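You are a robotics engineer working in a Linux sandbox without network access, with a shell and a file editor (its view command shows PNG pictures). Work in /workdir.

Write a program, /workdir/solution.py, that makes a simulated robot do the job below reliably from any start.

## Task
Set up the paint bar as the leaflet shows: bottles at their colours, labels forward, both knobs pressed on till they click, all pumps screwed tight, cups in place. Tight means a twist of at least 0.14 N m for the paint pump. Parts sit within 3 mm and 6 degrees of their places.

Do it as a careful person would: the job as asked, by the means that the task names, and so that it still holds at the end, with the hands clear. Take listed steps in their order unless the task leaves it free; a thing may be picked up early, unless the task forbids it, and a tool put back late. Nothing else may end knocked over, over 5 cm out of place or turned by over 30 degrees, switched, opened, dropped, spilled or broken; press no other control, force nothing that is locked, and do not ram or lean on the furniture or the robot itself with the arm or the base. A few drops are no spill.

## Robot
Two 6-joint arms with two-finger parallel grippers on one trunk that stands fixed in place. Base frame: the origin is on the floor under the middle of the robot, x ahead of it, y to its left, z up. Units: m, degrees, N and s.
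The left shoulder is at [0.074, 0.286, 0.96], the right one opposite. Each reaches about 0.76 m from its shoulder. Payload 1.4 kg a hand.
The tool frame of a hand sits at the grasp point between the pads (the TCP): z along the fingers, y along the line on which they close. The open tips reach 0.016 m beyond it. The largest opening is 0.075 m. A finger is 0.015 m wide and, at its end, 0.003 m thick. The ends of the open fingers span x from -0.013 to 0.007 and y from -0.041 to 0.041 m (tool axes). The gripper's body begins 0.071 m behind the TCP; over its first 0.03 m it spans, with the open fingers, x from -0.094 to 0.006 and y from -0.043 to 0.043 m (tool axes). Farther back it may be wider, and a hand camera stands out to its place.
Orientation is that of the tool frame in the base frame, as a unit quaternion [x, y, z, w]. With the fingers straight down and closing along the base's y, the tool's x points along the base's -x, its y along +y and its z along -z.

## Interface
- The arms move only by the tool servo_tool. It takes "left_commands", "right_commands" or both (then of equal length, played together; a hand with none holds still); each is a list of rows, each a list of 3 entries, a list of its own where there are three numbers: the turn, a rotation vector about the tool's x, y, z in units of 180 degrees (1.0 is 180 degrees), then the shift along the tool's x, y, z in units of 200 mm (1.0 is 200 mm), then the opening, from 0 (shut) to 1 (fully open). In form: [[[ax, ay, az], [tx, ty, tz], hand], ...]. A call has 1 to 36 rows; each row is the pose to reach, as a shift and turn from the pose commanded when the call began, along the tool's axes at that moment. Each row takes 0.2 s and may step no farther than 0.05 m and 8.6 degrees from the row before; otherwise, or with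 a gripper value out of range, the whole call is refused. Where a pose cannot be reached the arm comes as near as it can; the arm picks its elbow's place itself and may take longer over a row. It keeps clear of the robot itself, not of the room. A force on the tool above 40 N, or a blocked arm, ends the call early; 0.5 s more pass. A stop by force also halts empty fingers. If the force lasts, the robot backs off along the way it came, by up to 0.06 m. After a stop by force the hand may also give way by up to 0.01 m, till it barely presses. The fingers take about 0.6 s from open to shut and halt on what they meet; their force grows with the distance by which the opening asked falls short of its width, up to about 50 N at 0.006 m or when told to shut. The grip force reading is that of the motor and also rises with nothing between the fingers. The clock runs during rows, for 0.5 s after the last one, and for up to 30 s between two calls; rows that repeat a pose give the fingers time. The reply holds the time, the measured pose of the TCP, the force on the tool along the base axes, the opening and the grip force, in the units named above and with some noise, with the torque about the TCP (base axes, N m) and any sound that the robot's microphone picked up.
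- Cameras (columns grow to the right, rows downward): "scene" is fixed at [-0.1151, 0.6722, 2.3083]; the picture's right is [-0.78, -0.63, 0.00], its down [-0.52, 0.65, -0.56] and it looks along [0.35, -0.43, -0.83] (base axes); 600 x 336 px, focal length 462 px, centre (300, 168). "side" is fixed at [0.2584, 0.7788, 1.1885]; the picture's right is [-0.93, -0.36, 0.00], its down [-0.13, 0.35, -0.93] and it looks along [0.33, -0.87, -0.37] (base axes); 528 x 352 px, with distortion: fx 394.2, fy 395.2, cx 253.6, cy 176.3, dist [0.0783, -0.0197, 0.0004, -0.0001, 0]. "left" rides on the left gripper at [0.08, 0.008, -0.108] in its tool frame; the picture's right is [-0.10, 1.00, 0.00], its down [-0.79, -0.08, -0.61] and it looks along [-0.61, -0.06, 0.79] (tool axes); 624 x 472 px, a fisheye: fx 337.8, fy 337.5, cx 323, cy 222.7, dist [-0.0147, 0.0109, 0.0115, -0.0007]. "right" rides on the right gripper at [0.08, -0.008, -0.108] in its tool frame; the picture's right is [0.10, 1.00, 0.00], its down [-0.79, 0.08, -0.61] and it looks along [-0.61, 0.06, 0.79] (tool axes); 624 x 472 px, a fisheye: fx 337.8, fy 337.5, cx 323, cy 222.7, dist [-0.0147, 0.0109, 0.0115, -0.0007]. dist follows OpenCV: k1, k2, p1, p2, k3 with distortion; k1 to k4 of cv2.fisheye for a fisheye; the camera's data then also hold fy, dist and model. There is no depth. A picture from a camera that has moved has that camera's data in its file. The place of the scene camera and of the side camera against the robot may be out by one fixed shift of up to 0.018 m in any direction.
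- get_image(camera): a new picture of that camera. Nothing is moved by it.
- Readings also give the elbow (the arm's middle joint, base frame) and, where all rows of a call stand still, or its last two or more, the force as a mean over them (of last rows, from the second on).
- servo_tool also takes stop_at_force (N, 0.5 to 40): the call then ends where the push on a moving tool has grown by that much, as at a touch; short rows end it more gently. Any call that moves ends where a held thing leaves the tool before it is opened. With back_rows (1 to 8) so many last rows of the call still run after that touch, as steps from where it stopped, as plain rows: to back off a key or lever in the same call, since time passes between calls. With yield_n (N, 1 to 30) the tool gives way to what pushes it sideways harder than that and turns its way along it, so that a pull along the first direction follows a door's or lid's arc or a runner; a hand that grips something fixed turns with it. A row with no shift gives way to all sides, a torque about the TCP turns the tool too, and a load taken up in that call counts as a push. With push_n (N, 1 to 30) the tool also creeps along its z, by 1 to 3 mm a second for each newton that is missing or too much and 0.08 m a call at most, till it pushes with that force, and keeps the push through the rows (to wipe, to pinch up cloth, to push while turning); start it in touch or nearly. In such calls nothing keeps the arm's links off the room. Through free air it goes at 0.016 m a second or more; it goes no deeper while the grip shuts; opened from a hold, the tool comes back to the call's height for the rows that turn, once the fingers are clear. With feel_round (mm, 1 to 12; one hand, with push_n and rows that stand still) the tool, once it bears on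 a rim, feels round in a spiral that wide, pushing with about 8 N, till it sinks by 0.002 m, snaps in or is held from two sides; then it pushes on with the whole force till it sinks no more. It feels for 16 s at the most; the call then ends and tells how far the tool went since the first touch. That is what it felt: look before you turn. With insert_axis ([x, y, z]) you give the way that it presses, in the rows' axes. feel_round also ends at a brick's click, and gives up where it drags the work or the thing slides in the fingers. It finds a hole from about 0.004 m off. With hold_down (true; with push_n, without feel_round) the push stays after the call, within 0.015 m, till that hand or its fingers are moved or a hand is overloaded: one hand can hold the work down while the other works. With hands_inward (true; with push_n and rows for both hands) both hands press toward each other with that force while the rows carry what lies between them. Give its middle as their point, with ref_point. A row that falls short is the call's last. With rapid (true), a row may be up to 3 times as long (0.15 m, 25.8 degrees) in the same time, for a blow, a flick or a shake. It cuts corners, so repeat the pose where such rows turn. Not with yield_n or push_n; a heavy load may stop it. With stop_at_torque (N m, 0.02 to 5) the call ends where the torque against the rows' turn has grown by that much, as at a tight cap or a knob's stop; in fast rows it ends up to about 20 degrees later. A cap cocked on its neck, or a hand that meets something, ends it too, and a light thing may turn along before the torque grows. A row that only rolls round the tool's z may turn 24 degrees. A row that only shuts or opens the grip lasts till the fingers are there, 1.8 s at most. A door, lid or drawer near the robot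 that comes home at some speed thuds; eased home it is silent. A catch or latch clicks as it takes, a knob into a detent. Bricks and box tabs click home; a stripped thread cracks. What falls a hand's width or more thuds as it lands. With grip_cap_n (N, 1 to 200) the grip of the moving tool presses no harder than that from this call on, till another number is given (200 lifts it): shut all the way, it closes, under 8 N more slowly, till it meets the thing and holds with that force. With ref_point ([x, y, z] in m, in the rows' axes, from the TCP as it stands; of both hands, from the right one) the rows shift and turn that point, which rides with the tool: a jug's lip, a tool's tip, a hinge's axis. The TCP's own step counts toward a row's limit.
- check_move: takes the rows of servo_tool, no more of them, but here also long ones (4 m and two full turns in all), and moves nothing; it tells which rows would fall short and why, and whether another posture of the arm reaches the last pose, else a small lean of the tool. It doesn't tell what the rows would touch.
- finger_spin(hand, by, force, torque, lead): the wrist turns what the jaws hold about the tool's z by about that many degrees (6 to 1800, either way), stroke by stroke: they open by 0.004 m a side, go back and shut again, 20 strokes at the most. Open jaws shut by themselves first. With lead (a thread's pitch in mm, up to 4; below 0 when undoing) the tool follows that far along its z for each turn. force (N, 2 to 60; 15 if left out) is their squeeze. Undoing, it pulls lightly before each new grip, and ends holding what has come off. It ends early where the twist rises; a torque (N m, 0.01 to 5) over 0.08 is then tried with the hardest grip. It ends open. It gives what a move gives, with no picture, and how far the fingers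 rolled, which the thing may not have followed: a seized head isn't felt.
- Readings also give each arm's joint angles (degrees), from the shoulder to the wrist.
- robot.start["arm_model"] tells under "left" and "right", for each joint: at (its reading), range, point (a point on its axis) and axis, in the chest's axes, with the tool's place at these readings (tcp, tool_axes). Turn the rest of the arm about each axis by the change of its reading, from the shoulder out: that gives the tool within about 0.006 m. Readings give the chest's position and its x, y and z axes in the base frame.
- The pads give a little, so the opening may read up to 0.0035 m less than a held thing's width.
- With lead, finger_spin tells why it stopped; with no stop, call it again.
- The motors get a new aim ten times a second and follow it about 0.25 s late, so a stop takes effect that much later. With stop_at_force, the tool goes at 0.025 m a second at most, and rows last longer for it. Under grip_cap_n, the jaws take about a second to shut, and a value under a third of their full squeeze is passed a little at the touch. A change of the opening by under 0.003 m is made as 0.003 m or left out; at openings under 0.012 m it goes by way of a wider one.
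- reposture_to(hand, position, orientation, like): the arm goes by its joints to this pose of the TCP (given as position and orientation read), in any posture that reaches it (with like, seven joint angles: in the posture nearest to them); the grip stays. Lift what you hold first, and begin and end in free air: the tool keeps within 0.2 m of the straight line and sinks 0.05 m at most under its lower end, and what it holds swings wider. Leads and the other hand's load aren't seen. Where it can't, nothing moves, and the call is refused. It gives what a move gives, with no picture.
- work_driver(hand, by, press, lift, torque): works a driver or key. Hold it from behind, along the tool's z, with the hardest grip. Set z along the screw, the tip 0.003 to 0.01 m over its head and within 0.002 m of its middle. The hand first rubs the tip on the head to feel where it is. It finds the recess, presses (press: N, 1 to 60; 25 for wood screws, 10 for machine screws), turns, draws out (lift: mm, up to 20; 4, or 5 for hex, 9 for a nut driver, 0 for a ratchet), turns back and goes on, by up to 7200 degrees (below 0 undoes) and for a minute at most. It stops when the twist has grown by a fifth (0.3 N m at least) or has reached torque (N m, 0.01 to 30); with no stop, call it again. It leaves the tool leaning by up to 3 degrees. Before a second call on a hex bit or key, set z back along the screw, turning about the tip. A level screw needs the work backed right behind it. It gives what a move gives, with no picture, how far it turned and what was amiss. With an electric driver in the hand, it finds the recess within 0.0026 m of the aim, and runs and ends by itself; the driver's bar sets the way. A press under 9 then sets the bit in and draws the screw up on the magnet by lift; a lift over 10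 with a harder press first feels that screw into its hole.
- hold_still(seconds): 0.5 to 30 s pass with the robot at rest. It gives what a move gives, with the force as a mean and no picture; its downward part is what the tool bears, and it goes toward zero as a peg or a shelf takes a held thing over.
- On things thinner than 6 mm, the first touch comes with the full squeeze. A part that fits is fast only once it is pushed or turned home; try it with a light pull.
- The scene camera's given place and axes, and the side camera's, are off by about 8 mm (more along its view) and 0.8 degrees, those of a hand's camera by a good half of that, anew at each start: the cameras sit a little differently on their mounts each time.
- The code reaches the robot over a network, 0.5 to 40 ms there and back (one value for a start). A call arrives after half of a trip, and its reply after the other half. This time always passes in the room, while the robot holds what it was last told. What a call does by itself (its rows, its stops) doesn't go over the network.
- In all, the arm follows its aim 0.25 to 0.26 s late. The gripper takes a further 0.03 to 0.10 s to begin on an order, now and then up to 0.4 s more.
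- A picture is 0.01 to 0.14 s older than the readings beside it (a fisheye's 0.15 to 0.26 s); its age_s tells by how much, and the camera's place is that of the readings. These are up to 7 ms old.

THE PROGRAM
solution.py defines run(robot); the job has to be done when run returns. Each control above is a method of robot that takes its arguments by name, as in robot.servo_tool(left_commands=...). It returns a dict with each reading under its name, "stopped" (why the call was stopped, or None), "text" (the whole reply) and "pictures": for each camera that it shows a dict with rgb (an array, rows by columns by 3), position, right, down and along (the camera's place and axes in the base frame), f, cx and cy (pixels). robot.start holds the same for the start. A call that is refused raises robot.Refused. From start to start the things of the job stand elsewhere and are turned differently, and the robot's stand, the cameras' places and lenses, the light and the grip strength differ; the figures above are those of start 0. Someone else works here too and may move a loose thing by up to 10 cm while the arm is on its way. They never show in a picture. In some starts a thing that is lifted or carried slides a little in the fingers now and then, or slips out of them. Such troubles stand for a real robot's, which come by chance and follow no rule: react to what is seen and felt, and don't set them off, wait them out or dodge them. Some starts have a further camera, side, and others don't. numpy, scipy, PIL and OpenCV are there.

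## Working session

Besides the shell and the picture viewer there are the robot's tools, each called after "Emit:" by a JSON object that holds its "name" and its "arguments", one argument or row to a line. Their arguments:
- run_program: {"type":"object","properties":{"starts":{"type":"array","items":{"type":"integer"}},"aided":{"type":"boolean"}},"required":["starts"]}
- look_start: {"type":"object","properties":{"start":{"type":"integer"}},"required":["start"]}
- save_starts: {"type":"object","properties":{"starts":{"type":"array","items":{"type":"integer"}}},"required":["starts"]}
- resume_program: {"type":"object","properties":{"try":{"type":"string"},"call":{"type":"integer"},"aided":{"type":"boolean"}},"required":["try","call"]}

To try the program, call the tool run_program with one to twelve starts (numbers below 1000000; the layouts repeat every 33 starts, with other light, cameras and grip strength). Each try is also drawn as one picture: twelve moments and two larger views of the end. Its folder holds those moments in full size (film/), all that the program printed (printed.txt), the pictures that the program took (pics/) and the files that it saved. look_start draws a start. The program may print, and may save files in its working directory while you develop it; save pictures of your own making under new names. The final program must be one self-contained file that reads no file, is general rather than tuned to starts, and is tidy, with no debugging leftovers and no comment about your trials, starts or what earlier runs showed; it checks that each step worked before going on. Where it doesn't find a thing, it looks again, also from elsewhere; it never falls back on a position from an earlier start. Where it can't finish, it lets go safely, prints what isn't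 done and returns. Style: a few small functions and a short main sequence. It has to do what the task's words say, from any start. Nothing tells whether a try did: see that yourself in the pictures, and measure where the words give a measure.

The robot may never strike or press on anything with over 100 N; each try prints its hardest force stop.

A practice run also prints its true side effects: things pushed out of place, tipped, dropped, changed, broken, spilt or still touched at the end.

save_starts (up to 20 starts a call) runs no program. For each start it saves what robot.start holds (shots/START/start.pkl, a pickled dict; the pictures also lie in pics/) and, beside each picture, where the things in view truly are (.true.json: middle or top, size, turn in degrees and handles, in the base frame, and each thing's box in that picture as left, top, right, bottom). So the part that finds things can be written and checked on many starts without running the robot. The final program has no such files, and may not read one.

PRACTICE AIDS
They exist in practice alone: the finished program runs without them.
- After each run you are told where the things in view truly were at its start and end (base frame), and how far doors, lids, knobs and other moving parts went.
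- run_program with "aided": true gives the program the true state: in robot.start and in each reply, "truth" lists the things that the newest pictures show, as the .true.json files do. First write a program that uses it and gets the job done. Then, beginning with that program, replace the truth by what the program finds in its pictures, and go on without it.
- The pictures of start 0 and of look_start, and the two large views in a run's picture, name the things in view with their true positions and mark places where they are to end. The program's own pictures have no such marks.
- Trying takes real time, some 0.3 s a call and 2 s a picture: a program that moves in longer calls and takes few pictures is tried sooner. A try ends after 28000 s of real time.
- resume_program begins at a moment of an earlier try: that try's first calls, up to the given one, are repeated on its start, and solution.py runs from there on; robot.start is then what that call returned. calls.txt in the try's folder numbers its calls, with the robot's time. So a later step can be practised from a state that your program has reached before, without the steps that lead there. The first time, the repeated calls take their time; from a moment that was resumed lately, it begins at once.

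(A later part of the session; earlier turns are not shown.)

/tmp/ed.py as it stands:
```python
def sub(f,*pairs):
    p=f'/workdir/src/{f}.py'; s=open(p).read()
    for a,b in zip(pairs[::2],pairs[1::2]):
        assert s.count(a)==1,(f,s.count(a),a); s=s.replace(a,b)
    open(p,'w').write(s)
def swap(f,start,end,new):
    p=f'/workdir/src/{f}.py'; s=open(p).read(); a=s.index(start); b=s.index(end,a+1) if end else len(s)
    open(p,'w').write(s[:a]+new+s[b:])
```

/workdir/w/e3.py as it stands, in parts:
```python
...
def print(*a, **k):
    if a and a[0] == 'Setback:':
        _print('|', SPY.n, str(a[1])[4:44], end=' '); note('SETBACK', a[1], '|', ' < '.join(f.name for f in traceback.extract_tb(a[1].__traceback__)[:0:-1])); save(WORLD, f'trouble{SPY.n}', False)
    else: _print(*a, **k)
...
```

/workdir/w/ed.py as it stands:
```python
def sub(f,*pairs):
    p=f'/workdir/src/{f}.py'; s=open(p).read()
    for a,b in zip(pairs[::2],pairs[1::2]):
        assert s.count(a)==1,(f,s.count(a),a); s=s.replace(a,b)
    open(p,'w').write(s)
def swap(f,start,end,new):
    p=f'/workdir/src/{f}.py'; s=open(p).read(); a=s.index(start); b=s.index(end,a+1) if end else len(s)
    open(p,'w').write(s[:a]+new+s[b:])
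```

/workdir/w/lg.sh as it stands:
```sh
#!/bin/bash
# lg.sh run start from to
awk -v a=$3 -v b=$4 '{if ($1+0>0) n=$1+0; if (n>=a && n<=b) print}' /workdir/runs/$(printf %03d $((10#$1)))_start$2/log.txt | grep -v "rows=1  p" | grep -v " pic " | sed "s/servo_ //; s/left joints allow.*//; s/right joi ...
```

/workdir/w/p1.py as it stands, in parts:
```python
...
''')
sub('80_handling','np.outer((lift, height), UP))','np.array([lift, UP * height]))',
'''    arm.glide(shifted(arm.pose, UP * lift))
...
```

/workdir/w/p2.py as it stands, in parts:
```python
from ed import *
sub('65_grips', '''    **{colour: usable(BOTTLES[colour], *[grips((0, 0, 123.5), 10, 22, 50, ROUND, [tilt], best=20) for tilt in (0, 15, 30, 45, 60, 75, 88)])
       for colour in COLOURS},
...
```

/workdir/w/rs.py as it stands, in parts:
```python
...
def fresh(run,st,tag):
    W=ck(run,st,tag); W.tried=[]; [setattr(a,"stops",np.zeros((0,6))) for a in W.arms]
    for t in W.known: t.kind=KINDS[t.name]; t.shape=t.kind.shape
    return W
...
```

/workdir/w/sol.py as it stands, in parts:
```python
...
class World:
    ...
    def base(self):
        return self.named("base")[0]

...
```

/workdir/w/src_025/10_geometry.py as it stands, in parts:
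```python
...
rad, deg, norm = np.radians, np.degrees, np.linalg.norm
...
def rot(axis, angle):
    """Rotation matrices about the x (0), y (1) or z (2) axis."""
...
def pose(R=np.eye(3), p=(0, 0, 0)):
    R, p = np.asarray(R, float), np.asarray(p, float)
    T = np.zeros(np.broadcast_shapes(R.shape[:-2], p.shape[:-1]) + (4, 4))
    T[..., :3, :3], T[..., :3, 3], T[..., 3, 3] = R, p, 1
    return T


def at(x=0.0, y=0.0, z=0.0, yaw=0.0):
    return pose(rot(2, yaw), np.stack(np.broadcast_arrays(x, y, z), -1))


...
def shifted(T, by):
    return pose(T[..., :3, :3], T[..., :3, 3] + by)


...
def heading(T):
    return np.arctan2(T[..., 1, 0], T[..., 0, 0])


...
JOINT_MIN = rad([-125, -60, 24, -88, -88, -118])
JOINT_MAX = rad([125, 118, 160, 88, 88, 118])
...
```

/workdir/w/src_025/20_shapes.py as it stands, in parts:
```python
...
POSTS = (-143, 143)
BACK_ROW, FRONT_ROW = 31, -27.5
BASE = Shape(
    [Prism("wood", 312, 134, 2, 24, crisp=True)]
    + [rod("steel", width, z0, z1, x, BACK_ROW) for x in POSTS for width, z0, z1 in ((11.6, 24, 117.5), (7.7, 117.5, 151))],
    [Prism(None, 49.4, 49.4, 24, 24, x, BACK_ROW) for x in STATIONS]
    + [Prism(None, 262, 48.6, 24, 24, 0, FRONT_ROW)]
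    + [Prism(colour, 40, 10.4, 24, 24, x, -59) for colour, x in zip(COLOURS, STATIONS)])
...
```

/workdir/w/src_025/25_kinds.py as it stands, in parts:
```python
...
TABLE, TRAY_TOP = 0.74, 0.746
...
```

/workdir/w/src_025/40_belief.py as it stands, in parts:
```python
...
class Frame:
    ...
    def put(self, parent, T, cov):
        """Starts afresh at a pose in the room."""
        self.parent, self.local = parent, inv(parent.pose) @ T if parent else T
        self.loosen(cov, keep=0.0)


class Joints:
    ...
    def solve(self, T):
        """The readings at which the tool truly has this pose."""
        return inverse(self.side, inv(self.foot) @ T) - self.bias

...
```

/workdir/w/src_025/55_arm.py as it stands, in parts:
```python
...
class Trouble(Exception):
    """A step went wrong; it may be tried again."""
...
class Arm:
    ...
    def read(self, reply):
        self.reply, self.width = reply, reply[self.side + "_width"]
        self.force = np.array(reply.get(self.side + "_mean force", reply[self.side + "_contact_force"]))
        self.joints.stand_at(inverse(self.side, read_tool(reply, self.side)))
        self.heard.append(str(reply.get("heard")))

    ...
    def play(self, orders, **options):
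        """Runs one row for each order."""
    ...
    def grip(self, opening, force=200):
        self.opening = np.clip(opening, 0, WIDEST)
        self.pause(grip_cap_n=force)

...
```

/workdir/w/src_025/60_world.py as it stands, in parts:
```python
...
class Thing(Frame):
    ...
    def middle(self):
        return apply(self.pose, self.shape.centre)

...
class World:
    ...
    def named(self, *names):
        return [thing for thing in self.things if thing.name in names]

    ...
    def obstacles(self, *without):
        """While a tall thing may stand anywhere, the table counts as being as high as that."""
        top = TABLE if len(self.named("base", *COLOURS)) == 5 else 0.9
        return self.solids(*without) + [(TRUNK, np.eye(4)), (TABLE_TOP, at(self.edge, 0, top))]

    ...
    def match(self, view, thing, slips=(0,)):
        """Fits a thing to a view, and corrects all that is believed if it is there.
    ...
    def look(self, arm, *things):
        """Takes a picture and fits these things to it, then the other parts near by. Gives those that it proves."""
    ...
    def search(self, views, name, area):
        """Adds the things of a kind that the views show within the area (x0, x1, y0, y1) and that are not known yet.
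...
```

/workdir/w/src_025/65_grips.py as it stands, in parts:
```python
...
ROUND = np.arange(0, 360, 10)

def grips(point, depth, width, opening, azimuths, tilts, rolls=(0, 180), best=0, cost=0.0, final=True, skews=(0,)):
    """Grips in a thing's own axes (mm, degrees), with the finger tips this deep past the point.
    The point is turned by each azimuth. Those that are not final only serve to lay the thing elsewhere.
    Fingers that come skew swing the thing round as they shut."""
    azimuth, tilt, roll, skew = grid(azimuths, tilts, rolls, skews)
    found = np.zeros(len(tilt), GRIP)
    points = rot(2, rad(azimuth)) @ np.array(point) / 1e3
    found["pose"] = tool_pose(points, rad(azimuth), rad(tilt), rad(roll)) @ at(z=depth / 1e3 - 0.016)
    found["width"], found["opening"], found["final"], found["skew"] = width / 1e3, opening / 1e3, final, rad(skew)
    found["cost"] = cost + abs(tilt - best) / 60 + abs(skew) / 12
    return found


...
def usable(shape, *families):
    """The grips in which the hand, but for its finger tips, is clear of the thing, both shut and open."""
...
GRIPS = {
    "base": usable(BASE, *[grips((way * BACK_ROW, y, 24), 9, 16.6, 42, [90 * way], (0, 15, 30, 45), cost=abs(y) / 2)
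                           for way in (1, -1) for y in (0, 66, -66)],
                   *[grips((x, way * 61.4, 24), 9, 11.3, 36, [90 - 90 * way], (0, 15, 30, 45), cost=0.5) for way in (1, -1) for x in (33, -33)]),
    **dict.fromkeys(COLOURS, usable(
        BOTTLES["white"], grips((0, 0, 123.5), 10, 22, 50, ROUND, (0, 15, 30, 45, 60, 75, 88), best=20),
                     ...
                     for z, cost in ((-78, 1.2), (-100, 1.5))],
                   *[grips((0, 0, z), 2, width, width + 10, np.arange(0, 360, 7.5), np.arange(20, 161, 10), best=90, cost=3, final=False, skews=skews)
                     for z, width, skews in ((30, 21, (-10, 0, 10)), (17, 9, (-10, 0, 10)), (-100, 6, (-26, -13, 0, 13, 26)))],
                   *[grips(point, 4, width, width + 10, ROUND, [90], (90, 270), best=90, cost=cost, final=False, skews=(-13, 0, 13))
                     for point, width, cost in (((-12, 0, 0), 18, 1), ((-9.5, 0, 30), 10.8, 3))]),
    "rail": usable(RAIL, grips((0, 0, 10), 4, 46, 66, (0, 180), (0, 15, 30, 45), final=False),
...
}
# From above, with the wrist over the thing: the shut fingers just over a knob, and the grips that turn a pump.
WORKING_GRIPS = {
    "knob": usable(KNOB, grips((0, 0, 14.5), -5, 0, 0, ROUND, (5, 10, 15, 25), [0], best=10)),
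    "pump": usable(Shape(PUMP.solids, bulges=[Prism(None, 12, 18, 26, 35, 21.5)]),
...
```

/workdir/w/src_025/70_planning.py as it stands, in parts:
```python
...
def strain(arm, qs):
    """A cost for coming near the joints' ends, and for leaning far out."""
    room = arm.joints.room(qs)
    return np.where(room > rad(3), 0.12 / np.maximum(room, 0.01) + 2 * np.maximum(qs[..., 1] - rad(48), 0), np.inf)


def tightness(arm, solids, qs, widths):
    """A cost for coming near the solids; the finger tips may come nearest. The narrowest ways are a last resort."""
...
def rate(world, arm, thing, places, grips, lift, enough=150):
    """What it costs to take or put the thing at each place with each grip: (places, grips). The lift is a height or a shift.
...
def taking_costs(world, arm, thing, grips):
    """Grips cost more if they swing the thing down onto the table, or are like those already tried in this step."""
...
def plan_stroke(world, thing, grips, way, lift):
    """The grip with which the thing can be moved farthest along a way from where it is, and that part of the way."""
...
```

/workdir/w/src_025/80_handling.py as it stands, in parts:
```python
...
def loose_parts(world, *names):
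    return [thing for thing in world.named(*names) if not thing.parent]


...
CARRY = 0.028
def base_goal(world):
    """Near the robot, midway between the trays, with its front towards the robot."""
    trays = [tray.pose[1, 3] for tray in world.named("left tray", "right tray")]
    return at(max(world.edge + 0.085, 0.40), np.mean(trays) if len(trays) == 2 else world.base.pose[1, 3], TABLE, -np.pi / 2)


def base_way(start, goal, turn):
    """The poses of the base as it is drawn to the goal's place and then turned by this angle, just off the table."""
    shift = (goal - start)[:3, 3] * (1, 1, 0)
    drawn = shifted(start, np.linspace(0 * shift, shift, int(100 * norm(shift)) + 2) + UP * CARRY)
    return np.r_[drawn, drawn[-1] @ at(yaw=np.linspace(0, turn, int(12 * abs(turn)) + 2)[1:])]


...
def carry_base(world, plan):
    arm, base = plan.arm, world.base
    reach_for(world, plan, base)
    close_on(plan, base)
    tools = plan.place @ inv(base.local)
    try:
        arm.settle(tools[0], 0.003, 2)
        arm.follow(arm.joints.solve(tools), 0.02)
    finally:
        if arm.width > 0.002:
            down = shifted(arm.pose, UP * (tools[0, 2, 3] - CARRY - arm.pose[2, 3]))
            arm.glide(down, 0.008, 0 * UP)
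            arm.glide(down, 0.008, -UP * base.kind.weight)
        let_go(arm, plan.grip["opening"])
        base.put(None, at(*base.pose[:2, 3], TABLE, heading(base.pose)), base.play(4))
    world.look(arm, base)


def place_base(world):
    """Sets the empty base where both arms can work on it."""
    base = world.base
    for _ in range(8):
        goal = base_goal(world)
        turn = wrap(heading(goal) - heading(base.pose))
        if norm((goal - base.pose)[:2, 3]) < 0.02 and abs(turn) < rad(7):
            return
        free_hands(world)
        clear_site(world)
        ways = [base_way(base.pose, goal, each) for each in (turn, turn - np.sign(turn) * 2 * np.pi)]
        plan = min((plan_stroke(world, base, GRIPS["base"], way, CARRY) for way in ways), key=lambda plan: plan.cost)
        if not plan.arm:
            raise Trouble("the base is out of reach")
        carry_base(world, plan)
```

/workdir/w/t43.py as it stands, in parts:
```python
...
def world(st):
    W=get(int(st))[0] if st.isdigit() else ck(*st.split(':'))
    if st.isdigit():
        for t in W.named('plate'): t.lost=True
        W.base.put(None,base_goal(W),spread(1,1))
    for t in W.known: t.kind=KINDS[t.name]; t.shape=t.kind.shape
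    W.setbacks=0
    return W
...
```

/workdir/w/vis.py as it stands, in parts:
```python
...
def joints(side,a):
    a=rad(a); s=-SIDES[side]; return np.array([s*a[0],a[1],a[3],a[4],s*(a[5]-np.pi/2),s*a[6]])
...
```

```bash
cd /workdir/w; cat why.py | head -30; cat > t92.py <<'E'
from rs import *
W=fresh(25,78,'trouble108'); b=W.base; print(b.pose[:3,3].round(3),deg(heading(b.pose)),[(t.name,t.pose[:3,3].round(3)) for t in W.named('leaflet','left tray','right tray')],W.edge)
G=GRIPS['base']; print(len(G))
for arm in W.arms:
    c=rate(W,arm,b,b.pose[None],G,CARRY)[0]; T=b.pose@G['pose']; q=arm.joints.solve(T); st=strain(arm,q); ti=tightness(arm,W.obstacles(b,*W.arms),q,G['opening'])
    for k in np.argsort(np.minimum(c,90)+np.minimum(st,5))[:9]: print(arm.side,(1e3*G['pose'][k,:3,3]).round(),'z',T[k,:3,2].round(2),'w',G['width'][k],'c %.1f st %.1f ti %.1f'%(c[k],st[k],ti[k]),deg(q[k]).round())
print(deg(JOINT_MIN),deg(JOINT_MAX))
W=fresh(25,73,'pump8'); p=min(loose_parts(W,'pump'),key=lambda t:t.middle[0]); print(p.middle,W.edge); G=GRIPS['pump']
for arm in W.arms:
    c=taking_costs(W,arm,p,G); seen=set()
    for k in np.argsort(c)[:400]:
        key=(G['width'][k],G['opening'][k],round(1e3*(G['pose'][k]@at(z=0.012))[2,3]/8))
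        if key not in seen and np.isfinite(c[k]): seen.add(key); print(arm.side,key,'%.1f own %.1f'%(c[k],G['cost'][k]),(p.pose@G['pose'][k])[:3,2].round(2),deg(G['skew'][k]))
E
python t92.py
```

```text
from rs import *
def why(W,t,G=None,n=4):
    g=GRIPS[t.name] if G is None else G
    S=W.obstacles(t,*W.arms); names=[x.name for x in W.things if x is not t]+['trunk','table']
    for arm in W.arms:
        T=t.pose@as_taken(g)['pose']; q=arm.joints.solve(T); room=deg(arm.joints.room(q)); ok=(room>0)&(T[:,2,2]<0.1); rows=[]
        for k in np.where(ok)[0][:400]:
            c,r=arm.balls(q[k],g['opening'][k]); cl=[clearance([s],c,r).min() for s in S]; rows.append((min(cl),k,names[int(np.argmin(cl))]))
        rows.sort(reverse=True)
        print(' ',arm.side,len(rows),' | '.join('%.1f %s room %.0f tilt %.0f w%.0f'%(1e3*cl,nm,room[k],deg(np.arccos(-T[k,2,2])),1e3*g['width'][k]) for cl,k,nm in rows[:n]))
if __name__=='__main__':
    W=fresh(23,40,'trouble451'); t=W.named('plate')[0]; why(W,t)
    print([(x.name,(1e3*x.middle).round().tolist()) for x in W.named('base','right tray','rack','plate','knob')])
    W=fresh(23,40,'survey'); t=W.named('plate')[0]; why(W,t)
    print([(x.name,(1e3*x.middle).round().tolist()) for x in W.named('base','right tray','rack','plate','knob')])
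[ 0.62 -0.03  0.74] -93.87398826930757 [('left tray', array([0.49, 0.28, 0.74])), ('right tray', array([ 0.51, -0.33,  0.74])), ('leaflet', array([0.75, 0.01, 0.74]))] 0.31600000000000017
36
left [ 0. 31. 31.] z [-0. -0. -1.] w 0.0166 c inf st inf ti inf [-28. 138. -94. 137.   1. -24.]
left [ 0. 31. 31.] z [-0. -0. -1.] w 0.0166 c inf st inf ti inf [-31. 124. -66. 123.   2. 153.]
left [ 0. 29. 31.] z [ 0.26 -0.02 -0.97] w 0.0166 c inf st inf ti inf [-29. 128. -74. 114.  -5. -25.]
left [ 0. 28. 30.] z [ 0.5  -0.03 -0.87] w 0.0166 c inf st inf ti 1.3 [-31. 117. -50.  87. -12. -24.]
left [-66.  31.  31.] z [-0. -0. -1.] w 0.0166 c inf st inf ti inf [-23. 134. -86. 133.   1. -19.]
left [-66.  31.  31.] z [-0. -0. -1.] w 0.0166 c inf st inf ti 11.3 [-26. 119. -55. 118.   1. 158.]
left [-66.  29.  31.] z [ 0.26 -0.02 -0.97] w 0.0166 c inf st inf ti inf [-24. 123. -64. 108.  -4. -20.]
left [-66.  28.  30.] z [ 0.5  -0.03 -0.87] w 0.0166 c inf st inf ti 0.6 [-26. 110. -36.  79.  -9. -19.]
left [66. 31. 31.] z [-0. -0. -1.] w 0.0166 c inf st inf ti inf [ -32.  143. -103.  142.    2.  -29.]
right [ 0. 31. 31.] z [-0. -0. -1.] w 0.0166 c inf st inf ti inf [ 23. 133. -82. 131.   0.  25.]
right [ 0. 31. 31.] z [-0. -0. -1.] w 0.0166 c inf st inf ti 2.3 [  26.  118.  -53.  116.    0. -151.]
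right [ 0. 29. 31.] z [ 0.26 -0.02 -0.97] w 0.0166 c inf st inf ti inf [ 25. 122. -61. 107.   7.  26.]
right [ 0. 28. 30.] z [ 0.5  -0.03 -0.87] w 0.0166 c inf st inf ti 0.5 [ 27. 109. -34.  79.  15.  26.]
right [-66.  31.  31.] z [-0. -0. -1.] w 0.0166 c inf st inf ti inf [ 27. 138. -93. 136.   0.  30.]
right [-66.  31.  31.] z [-0. -0. -1.] w 0.0166 c inf st inf ti inf [  31.  125.  -67.  123.    0. -146.]
right [-66.  29.  31.] z [ 0.26 -0.02 -0.97] w 0.0166 c inf st inf ti inf [ 29. 128. -74. 114.   8.  31.]
right [-66.  28.  30.] z [ 0.5  -0.03 -0.87] w 0.0166 c inf st inf ti 1.2 [ 32. 118. -53.  90.  17.  31.]
right [66. 31. 31.] z [-0. -0. -1.] w 0.0166 c inf st inf ti inf [ 18. 128. -73. 126.   0.  20.]
[-125.  -60.   24.  -88.  -88. -118.] [125. 118. 160.  88.  88. 118.]
[ 0.31 -0.19  0.76] 0.2640000000000001
left (np.float64(0.033), np.float64(0.05), 0) 3.8 own 1.4 [-0.01 -0.12 -0.99] 0.0
left (np.float64(0.0108), np.float64(0.0208), 4) 4.4 own 3.0 [-0.01 -0.73 -0.68] 0.0
left (np.float64(0.021), np.float64(0.031), 4) 6.0 own 4.2 [-0.36 -0.84 -0.4 ] -10.0
left (np.float64(0.009), np.float64(0.019), 2) 13.7 own 3.0 [-0.01 -0.67 -0.74] 0.0
right (np.float64(0.018), np.float64(0.028), 0) 2.1 own 1.0 [-0.    0.22 -0.97] 0.0
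right (np.float64(0.006), np.float64(0.02), -10) 2.2 own 1.2 [ 0.01  0.68 -0.73] 0.0
right (np.float64(0.006), np.float64(0.024), -7) 2.4 own 1.0 [ 0.    0.54 -0.84] 0.0
right (np.float64(0.006), np.float64(0.02), -12) 2.6 own 1.5 [ 0.01  0.68 -0.73] 0.0
right (np.float64(0.006), np.float64(0.016), -12) 3.7 own 3.0 [ 0.01  0.74 -0.67] 0.0
right (np.float64(0.006), np.float64(0.016), -13) 4.1 own 3.2 [-0.17  0.73 -0.66] 0.0
right (np.float64(0.0108), np.float64(0.0208), 4) 4.3 own 3.0 [-0.01 -0.6  -0.8 ] 0.0
right (np.float64(0.009), np.float64(0.019), 2) 13.8 own 3.0 [-0.01 -0.84 -0.54] 0.0
```

```bash
cd /workdir/w; cat > t93.py <<'E'
import glob,re,collections
S=collections.defaultdict(lambda:collections.Counter())
for f in sorted(glob.glob('/workdir/runs/0[12][0-9]_start*/log.txt')):
    if int(f.split('/')[3][:3])<18: continue
    L=open(f,errors='ignore').read().split('\n')
    for i,l in enumerate(L):
        if m:=re.match(r'#  take (\w+) (\w+) cost ([\d.]+) tilt (\d+) w (\d+)',l):
            op=None; res=None; got=False
            for x in L[i+1:i+140]:
                if "'grip_cap_n'" in x and not got and res is None and ' '+m[2][0]+' rows' in x and op is not None: pass
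                if (w:=re.search(r' '+m[2][0]+r' rows=\d+  p.* w=([\d.]+)',x)) and not got: last=float(w[1])
                if "'grip_cap_n': 30" in x or ("'grip_cap_n'" in x and m[1]!='pump' and 0): op=op or round(last)
                if x.startswith('#  width'): got=True
                if 'SETBACK' in x: res=('after:' if got else '')+x[15:40]; break
                if x.startswith(('#  take','#  done','#  dip','#  hook')): res='ok' if got else 'noway'; break
            if m[1]=='pump': S[(int(m[5]),(op-int(m[5])+2)//4*4 if op else None)][res]+=1
for k in sorted(S,key=str): print(k,dict(S[k]))
E
python t93.py
```

```text
(11, 12) {'ok': 1, 'fingers missed the pump |': 2}
(11, 8) {'ok': 4}
(12, 16) {'ok': 3}
(12, 20) {'ok': 28}
(18, 12) {'ok': 31}
(18, None) {'right arm has met somethi': 1}
(21, 12) {'ok': 1}
(21, 20) {'ok': 6, 'fingers missed the pump |': 1}
(21, 8) {'ok': 1}
(21, None) {'right arm has met somethi': 1}
(33, 16) {None: 36, 'after:left arm has met somethin': 1, 'ok': 193, 'after:ed drop | _p < follow < _': 11, 'after:pump is not to be seen ov': 2}
(33, 20) {'ok': 3}
(33, None) {'pump is not where it was ': 3, 'left arm cannot reach | f': 1}
(6, 12) {'ok': 2, 'fingers missed the pump |': 3}
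(6, 16) {'ok': 59, 'fingers missed the pump |': 3, 'after:right arm finds no free w': 3}
(6, 20) {'ok': 10}
(6, None) {'pump is not where it was ': 2, 'noway': 5, 'fingers do not get round ': 1}
```

```bash
cd /workdir/w; python - <<'E'
from ed import *
sub('65_grips','''def grips(point, depth, width, opening, azimuths, tilts, rolls=(0, 180), best=0, cost=0.0, final=True, skews=(0,)):''','''def grips(point, depth, width, opening, azimuths, tilts, rolls=(0, 180), best=0, cost=0.0, final=True, skews=(0,), axis=(0, 0)):''',
'The point is turned by each azimuth. Those','The point is turned about the axis by each azimuth. Those',
'points = rot(2, rad(azimuth)) @ np.array(point) / 1e3','points = (rot(2, rad(azimuth)) @ np.array(point) + (*axis, 0)) / 1e3',
'best=90, cost=3, final=False, skews=skews)','best=90, cost=6, final=False, skews=skews)',
'((-9.5, 0, 30), 10.8, 3)','((-9.5, 0, 30), 10.8, 6)',
'''# From above, with the wrist over the thing: the shut fingers just over a knob, and the grips that turn a pump.
WORKING_GRIPS = {
''','''# The grips that draw a far base nearer by a post, the shut fingers just over a knob, and the grips that turn a pump.
WORKING_GRIPS = {
    "base": usable(BASE, *[grips((0, 0, 75), 10, 11.6, 40, ROUND, (45, 60, 75), best=60, axis=(x, BACK_ROW)) for x in POSTS]),
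''')
sub('80_handling','''        base.put(None, at(*base.pose[:2, 3], TABLE, heading(base.pose)), base.play(4))
    world.look(arm, base)
''','''        base.put(None, at(*base.pose[:2, 3], TABLE, heading(base.pose)), base.play(4))
    if base not in world.look(arm, base) and base.missed:
        raise Trouble("the base is not where it was put")
''','''        if not plan.arm:
            raise Trouble("the base is out of reach")
''','''        if not plan.arm:
            plan = plan_stroke(world, base, WORKING_GRIPS["base"], ways[0][:9], CARRY)
        if not plan.arm:
            raise Trouble("the base is out of reach")
''')
E
cat > t92.py <<'E'
from rs import *
W=fresh(25,78,'trouble108'); b=W.base; W.setbacks=1; print(len(WORKING_GRIPS['base']))
for dx in (0,0.03,0.05):
    b.local=shifted(b.local,(dx,0,0)) if dx else b.local
    way=base_way(b.pose,base_goal(W),0)[:9]; p=plan_stroke(W,b,WORKING_GRIPS['base'],way,CARRY); print(b.pose[0,3],p.cost,p.arm and (p.arm.side,len(p.place),(b.pose@p.grip['pose']).round(2)[:3,2:].T))
E
python t92.py; for a in "66 196 206" "66 1100 1111" "79 1000 1009" "76 224 234" "76 284 295" "70 478 500" "94 1298 1306" "94 1368 1380"; do set -- $a; echo "== $a"; W=200 ./lg.sh 25 $1 $2 $3 | grep -v 'trouble' | tail -6 | sed 's/t=[0-9.]* //'; done
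```

```text
264
0.6240643829866968 1.3439287868531706 ('right', 9, array([[ 0.78,  0.38, -0.5 ],
       [ 0.64, -0.18,  0.82]]))
0.6540643829866968 1.4891365024747931 ('right', 9, array([[ 0.83,  0.24, -0.5 ],
       [ 0.67, -0.18,  0.82]]))
0.7040643829866968 1.8892712335249928 ('right', 9, array([[ 0.83,  0.24, -0.5 ],
       [ 0.72, -0.18,  0.82]]))
== 66 196 206
# look 200 r bas 0.52/154(0) red 0.75/39(0)
201 l rows=2 p=[ 432.9 -126. 897.4] F=[0.0, -1.5, -2.8] w=23.4 err=[-0.4 -0.3 -6.7] 0.4 
202 l rows=2 p=[ 431.7 -126.8 906.4] F=[-0.5, 1.4, -3.9] w=23.4 err=[0.6 0.8 2.3] 0.2 
# look 204 l bas 0.36/80!(2) red 0.48/35(1) yel 0.50/47(3) whi 0.34/50!(2)
# look 206 r bas 0.51/157(0) red 0.76/40(1)
# SETBACK the left arm cannot reach | follow < _f < glide < settle < hook_in < lower_in < insert < install
== 66 1100 1111
1106 r rows=3 p=[ 438.7 -116.2 917.4] F=[0.2, -0.6, 0.2] w=44.6 err=[2.1 2.3 2.4] 0.8 
1107 r rows=2 p=[ 435.1 -116.8 914.6] F=[0.3, 0.4, 0.6] w=44.6 err=[-0.7 -0.1 -0.3] 0.4 
# look 1109 r bas 0.70/88(1) pum 0.52/64(1) blu 0.48/50(3) red 0.46/18(1) pla 0.43/39(0) pum 0.51/54(1)
1110 r rows=3 p=[ 439.9 -115.3 912.3] F=[0.9, -0.3, 9.8] w=44.5 
1111 r rows=4 p=[ 434.2 -118. 914.7] F=[-1.6, -1.3, 0.6] w=44.6 err=[-2. -1.3 20.2] 1.0 
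# SETBACK the right arm has met something | review < follow < _f < glide < settle < reach_for < turn_once < screw_on < install
== 79 1000 1009
# look 1004 l bas 0.62/138(1) pum 0.58/68(0) blu 0.62/63(0) red 0.73/16(2) yel 0.62/13(2) whi 0.83/13(1) pla 0.51/85(1) kno 0.65/30(2) kno 0.73/25(1) pum 0.46/53(1) pum 0.63/73(0)
1005 l rows=3 p=[432.8 131.7 914.2] F=[-1.0, -0.4, 1.2] w=45.0 err=[-0.4 0.7 2.1] 0.1 
# look 1007 l bas 0.63/139(0) pum 0.50/68(2) blu 0.61/63(1) red 0.75/17(1) yel 0.61/13(1) whi 0.86/13(1) pla 0.54/88(1) kno 0.64/30(1) kno 0.73/25(2) pum 0.46/46(0) pum 0.60/73(0)
1008 l rows=3 p=[435.5 132.8 909.6] F=[-2.3, -0.7, 12.3] w=45.0 
1009 l rows=4 p=[433.2 133.4 910.5] F=[-1.4, -1.0, 1.3] w=44.8 err=[-4.6 0. 17.6] 0.6 
# SETBACK the left arm has met something | review < follow < _f < glide < settle < reach_for < turn_once < screw_on < install
== 76 224 234
# look 228 r bas 0.54/193(0) red 0.71/63(2)
229 l rows=2 p=[432.8 -70.8 906.5] F=[-1.6, 1.2, -3.3] w=22.9 err=[-0.6 0.8 -3.5] 0.2 
230 l rows=2 p=[434.8 -73. 913.1] F=[-0.9, 0.9, -2.6] w=22.9 err=[ 2.1 -0.8 3.1] 0.1 
# look 232 l bas 0.55/126(0) red 0.58/69(1) yel 0.51/51(1)
# look 234 r bas 0.54/200(0) red 0.67/62(2)
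# SETBACK the red is the wrong way round | line_up < lower_in < insert < install
== 76 284 295
291 l rows=5 p=[471.2 451.8 903.8] F=[0.3, -0.5, -3.8] w=23.3 err=[ 1.2 0. -0.9] 0.5 
# look 293 l red 0.59/75(2)
# width 23.3 red true [-479.1 56.6 96. ] yaw 151 tilt 1 z [0.768, 0.905] | mine [-480.5 59. 98.8] yaw 152.2 tilt 0.7
294 l rows=13 p=[574.3 554.8 926.1] F=[-2.8, -1.9, -3.3] w=23.3 err=[0.8 0.9 1.6] 0.2 
295 l rows=25 p=[504. -48.7 937.5] F=[1.4, -1.4, 0.0] w=0.0 stopped in row 21 (left hand): the held thing left the tool; the comma err=[52. 49.9 9.8] 8.4 
# SETBACK the left arm was stopped in row 21 (left hand): the held thing left the tool; the commanded pose is now the measured one | take_stop < play < follow < _f < travel < insert < install
== 70 478 500
# sits 7.4 knob true [-142.8 30.6 141. ] yaw 159 tilt 0 z [0.866, 0.896] | mine [143. 31.7 148.7] yaw 79.7 tilt 1.4
497 r rows=1 {'grip_cap_n': 200} p=[ 422.6 -128.3 884.8] F=[-0.2, 0.7, 0.3] w=35.8 stops so far: 3
498 r rows=4 p=[ 384.1 -126.1 891.6] F=[1.0, 0.2, -1.3] w=35.8 stops so far: 3 err=[ 0.6 -1.1 -1.1] 0.1 
# look 500 l bas 0.45/24!(1) kno 0.93/30(7) blu 0.49/51(2) red 0.60/62(2) pla 0.62/56(0)
# sits 4.5
# SETBACK the knob does not sit in its seat | insert < install
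== 94 1298 1306
# look 1302 r pum 0.37/91!(1)
1303 r rows=3 p=[ 702.8 -331.4 781.1] F=[-1.7, 0.1, 0.8] w=21.1 err=[ 1.2 -0. -0.8] 0.2 
1304 r rows=1 {'grip_cap_n': 30} p=[ 703.5 -331.7 781.4] F=[-0.6, -0.3, 0.3] w=0.0 
1305 r rows=1 {'grip_cap_n': 200} p=[ 702.1 -331. 780.7] F=[0.1, 0.1, 0.4] w=21.1 
1306 r rows=5 p=[ 671.1 -331. 804.8] F=[1.5, 0.0, -0.1] w=21.1 err=[-2. 0.2 -3.6] 0.3 
# SETBACK the fingers missed the pump | shut < close_on < take < take < take_for < fetch < install
== 94 1368 1380
1376 r rows=2 p=[ 674.6 -473.5 783.7] F=[1.3, -1.5, 2.7] w=16.3 err=[ 5.4 -3.2 6. ] 1.7 
1377 r rows=2 p=[ 674.4 -473.6 783.2] F=[1.7, -1.3, 4.6] w=16.0 err=[ 5.2 -3.2 5.4] 1.5 
1378 r rows=3 p=[ 673.8 -473.1 783.9] F=[0.4, -1.5, 2.0] w=16.3 err=[ 4.7 -2.6 6.1] 1.2 
1379 r rows=2 p=[ 673.5 -473. 783.9] F=[3.5, -2.0, 3.5] w=16.0 err=[ 4.3 -2.7 6.1] 1.6 
1380 r rows=5 p=[ 636.7 -472.5 788. ] F=[1.4, -0.9, -0.7] w=16.6 err=[-13.6 6.4 -27.9] 4.6 
# SETBACK the fingers do not get round the pump | reach_for < take < take < take_for < fetch < install
```

```bash
cd /workdir; ls; wc -l src/*; cat w/build.py; df -h . | tail -1; cat w/resume.txt
```

```text
pics
runs
shots
solution.py
src
start0
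w
    13 src/00_head.py
   151 src/10_geometry.py
    39 src/15_paints.py
   164 src/20_shapes.py
    82 src/22_body.py
    35 src/25_kinds.py
   144 src/30_views.py
   120 src/40_belief.py
   126 src/50_finding.py
   193 src/55_arm.py
   290 src/60_world.py
    75 src/65_grips.py
    18 src/68_seats.py
   270 src/70_planning.py
   117 src/75_looking.py
   496 src/80_handling.py
    81 src/90_main.py
  2414 total
import glob
def source(upto='99'): return ''.join(open(f).read() for f in sorted(glob.glob('/workdir/src/*.py')) if f.split('/')[-1][:2]<=upto)
if __name__=='__main__':
    import sys
    s=source()
    if sys.argv[1]!='final': s='''__name__ = 'sol'
import sys
class _M:
    def __getattr__(s, n):
        if n not in globals(): raise AttributeError(n)
        return globals()[n]
sys.modules['sol'] = _M()
'''+s+open('/workdir/w/h.py').read()+open(sys.argv[1]).read()
    compile(s,'solution.py','exec'); open('/workdir/solution.py','w').write(s)
/dev/vda        252G   30G   52G  37% /
4 /workdir/runs/018_start4/ck_trouble864.pkl
```

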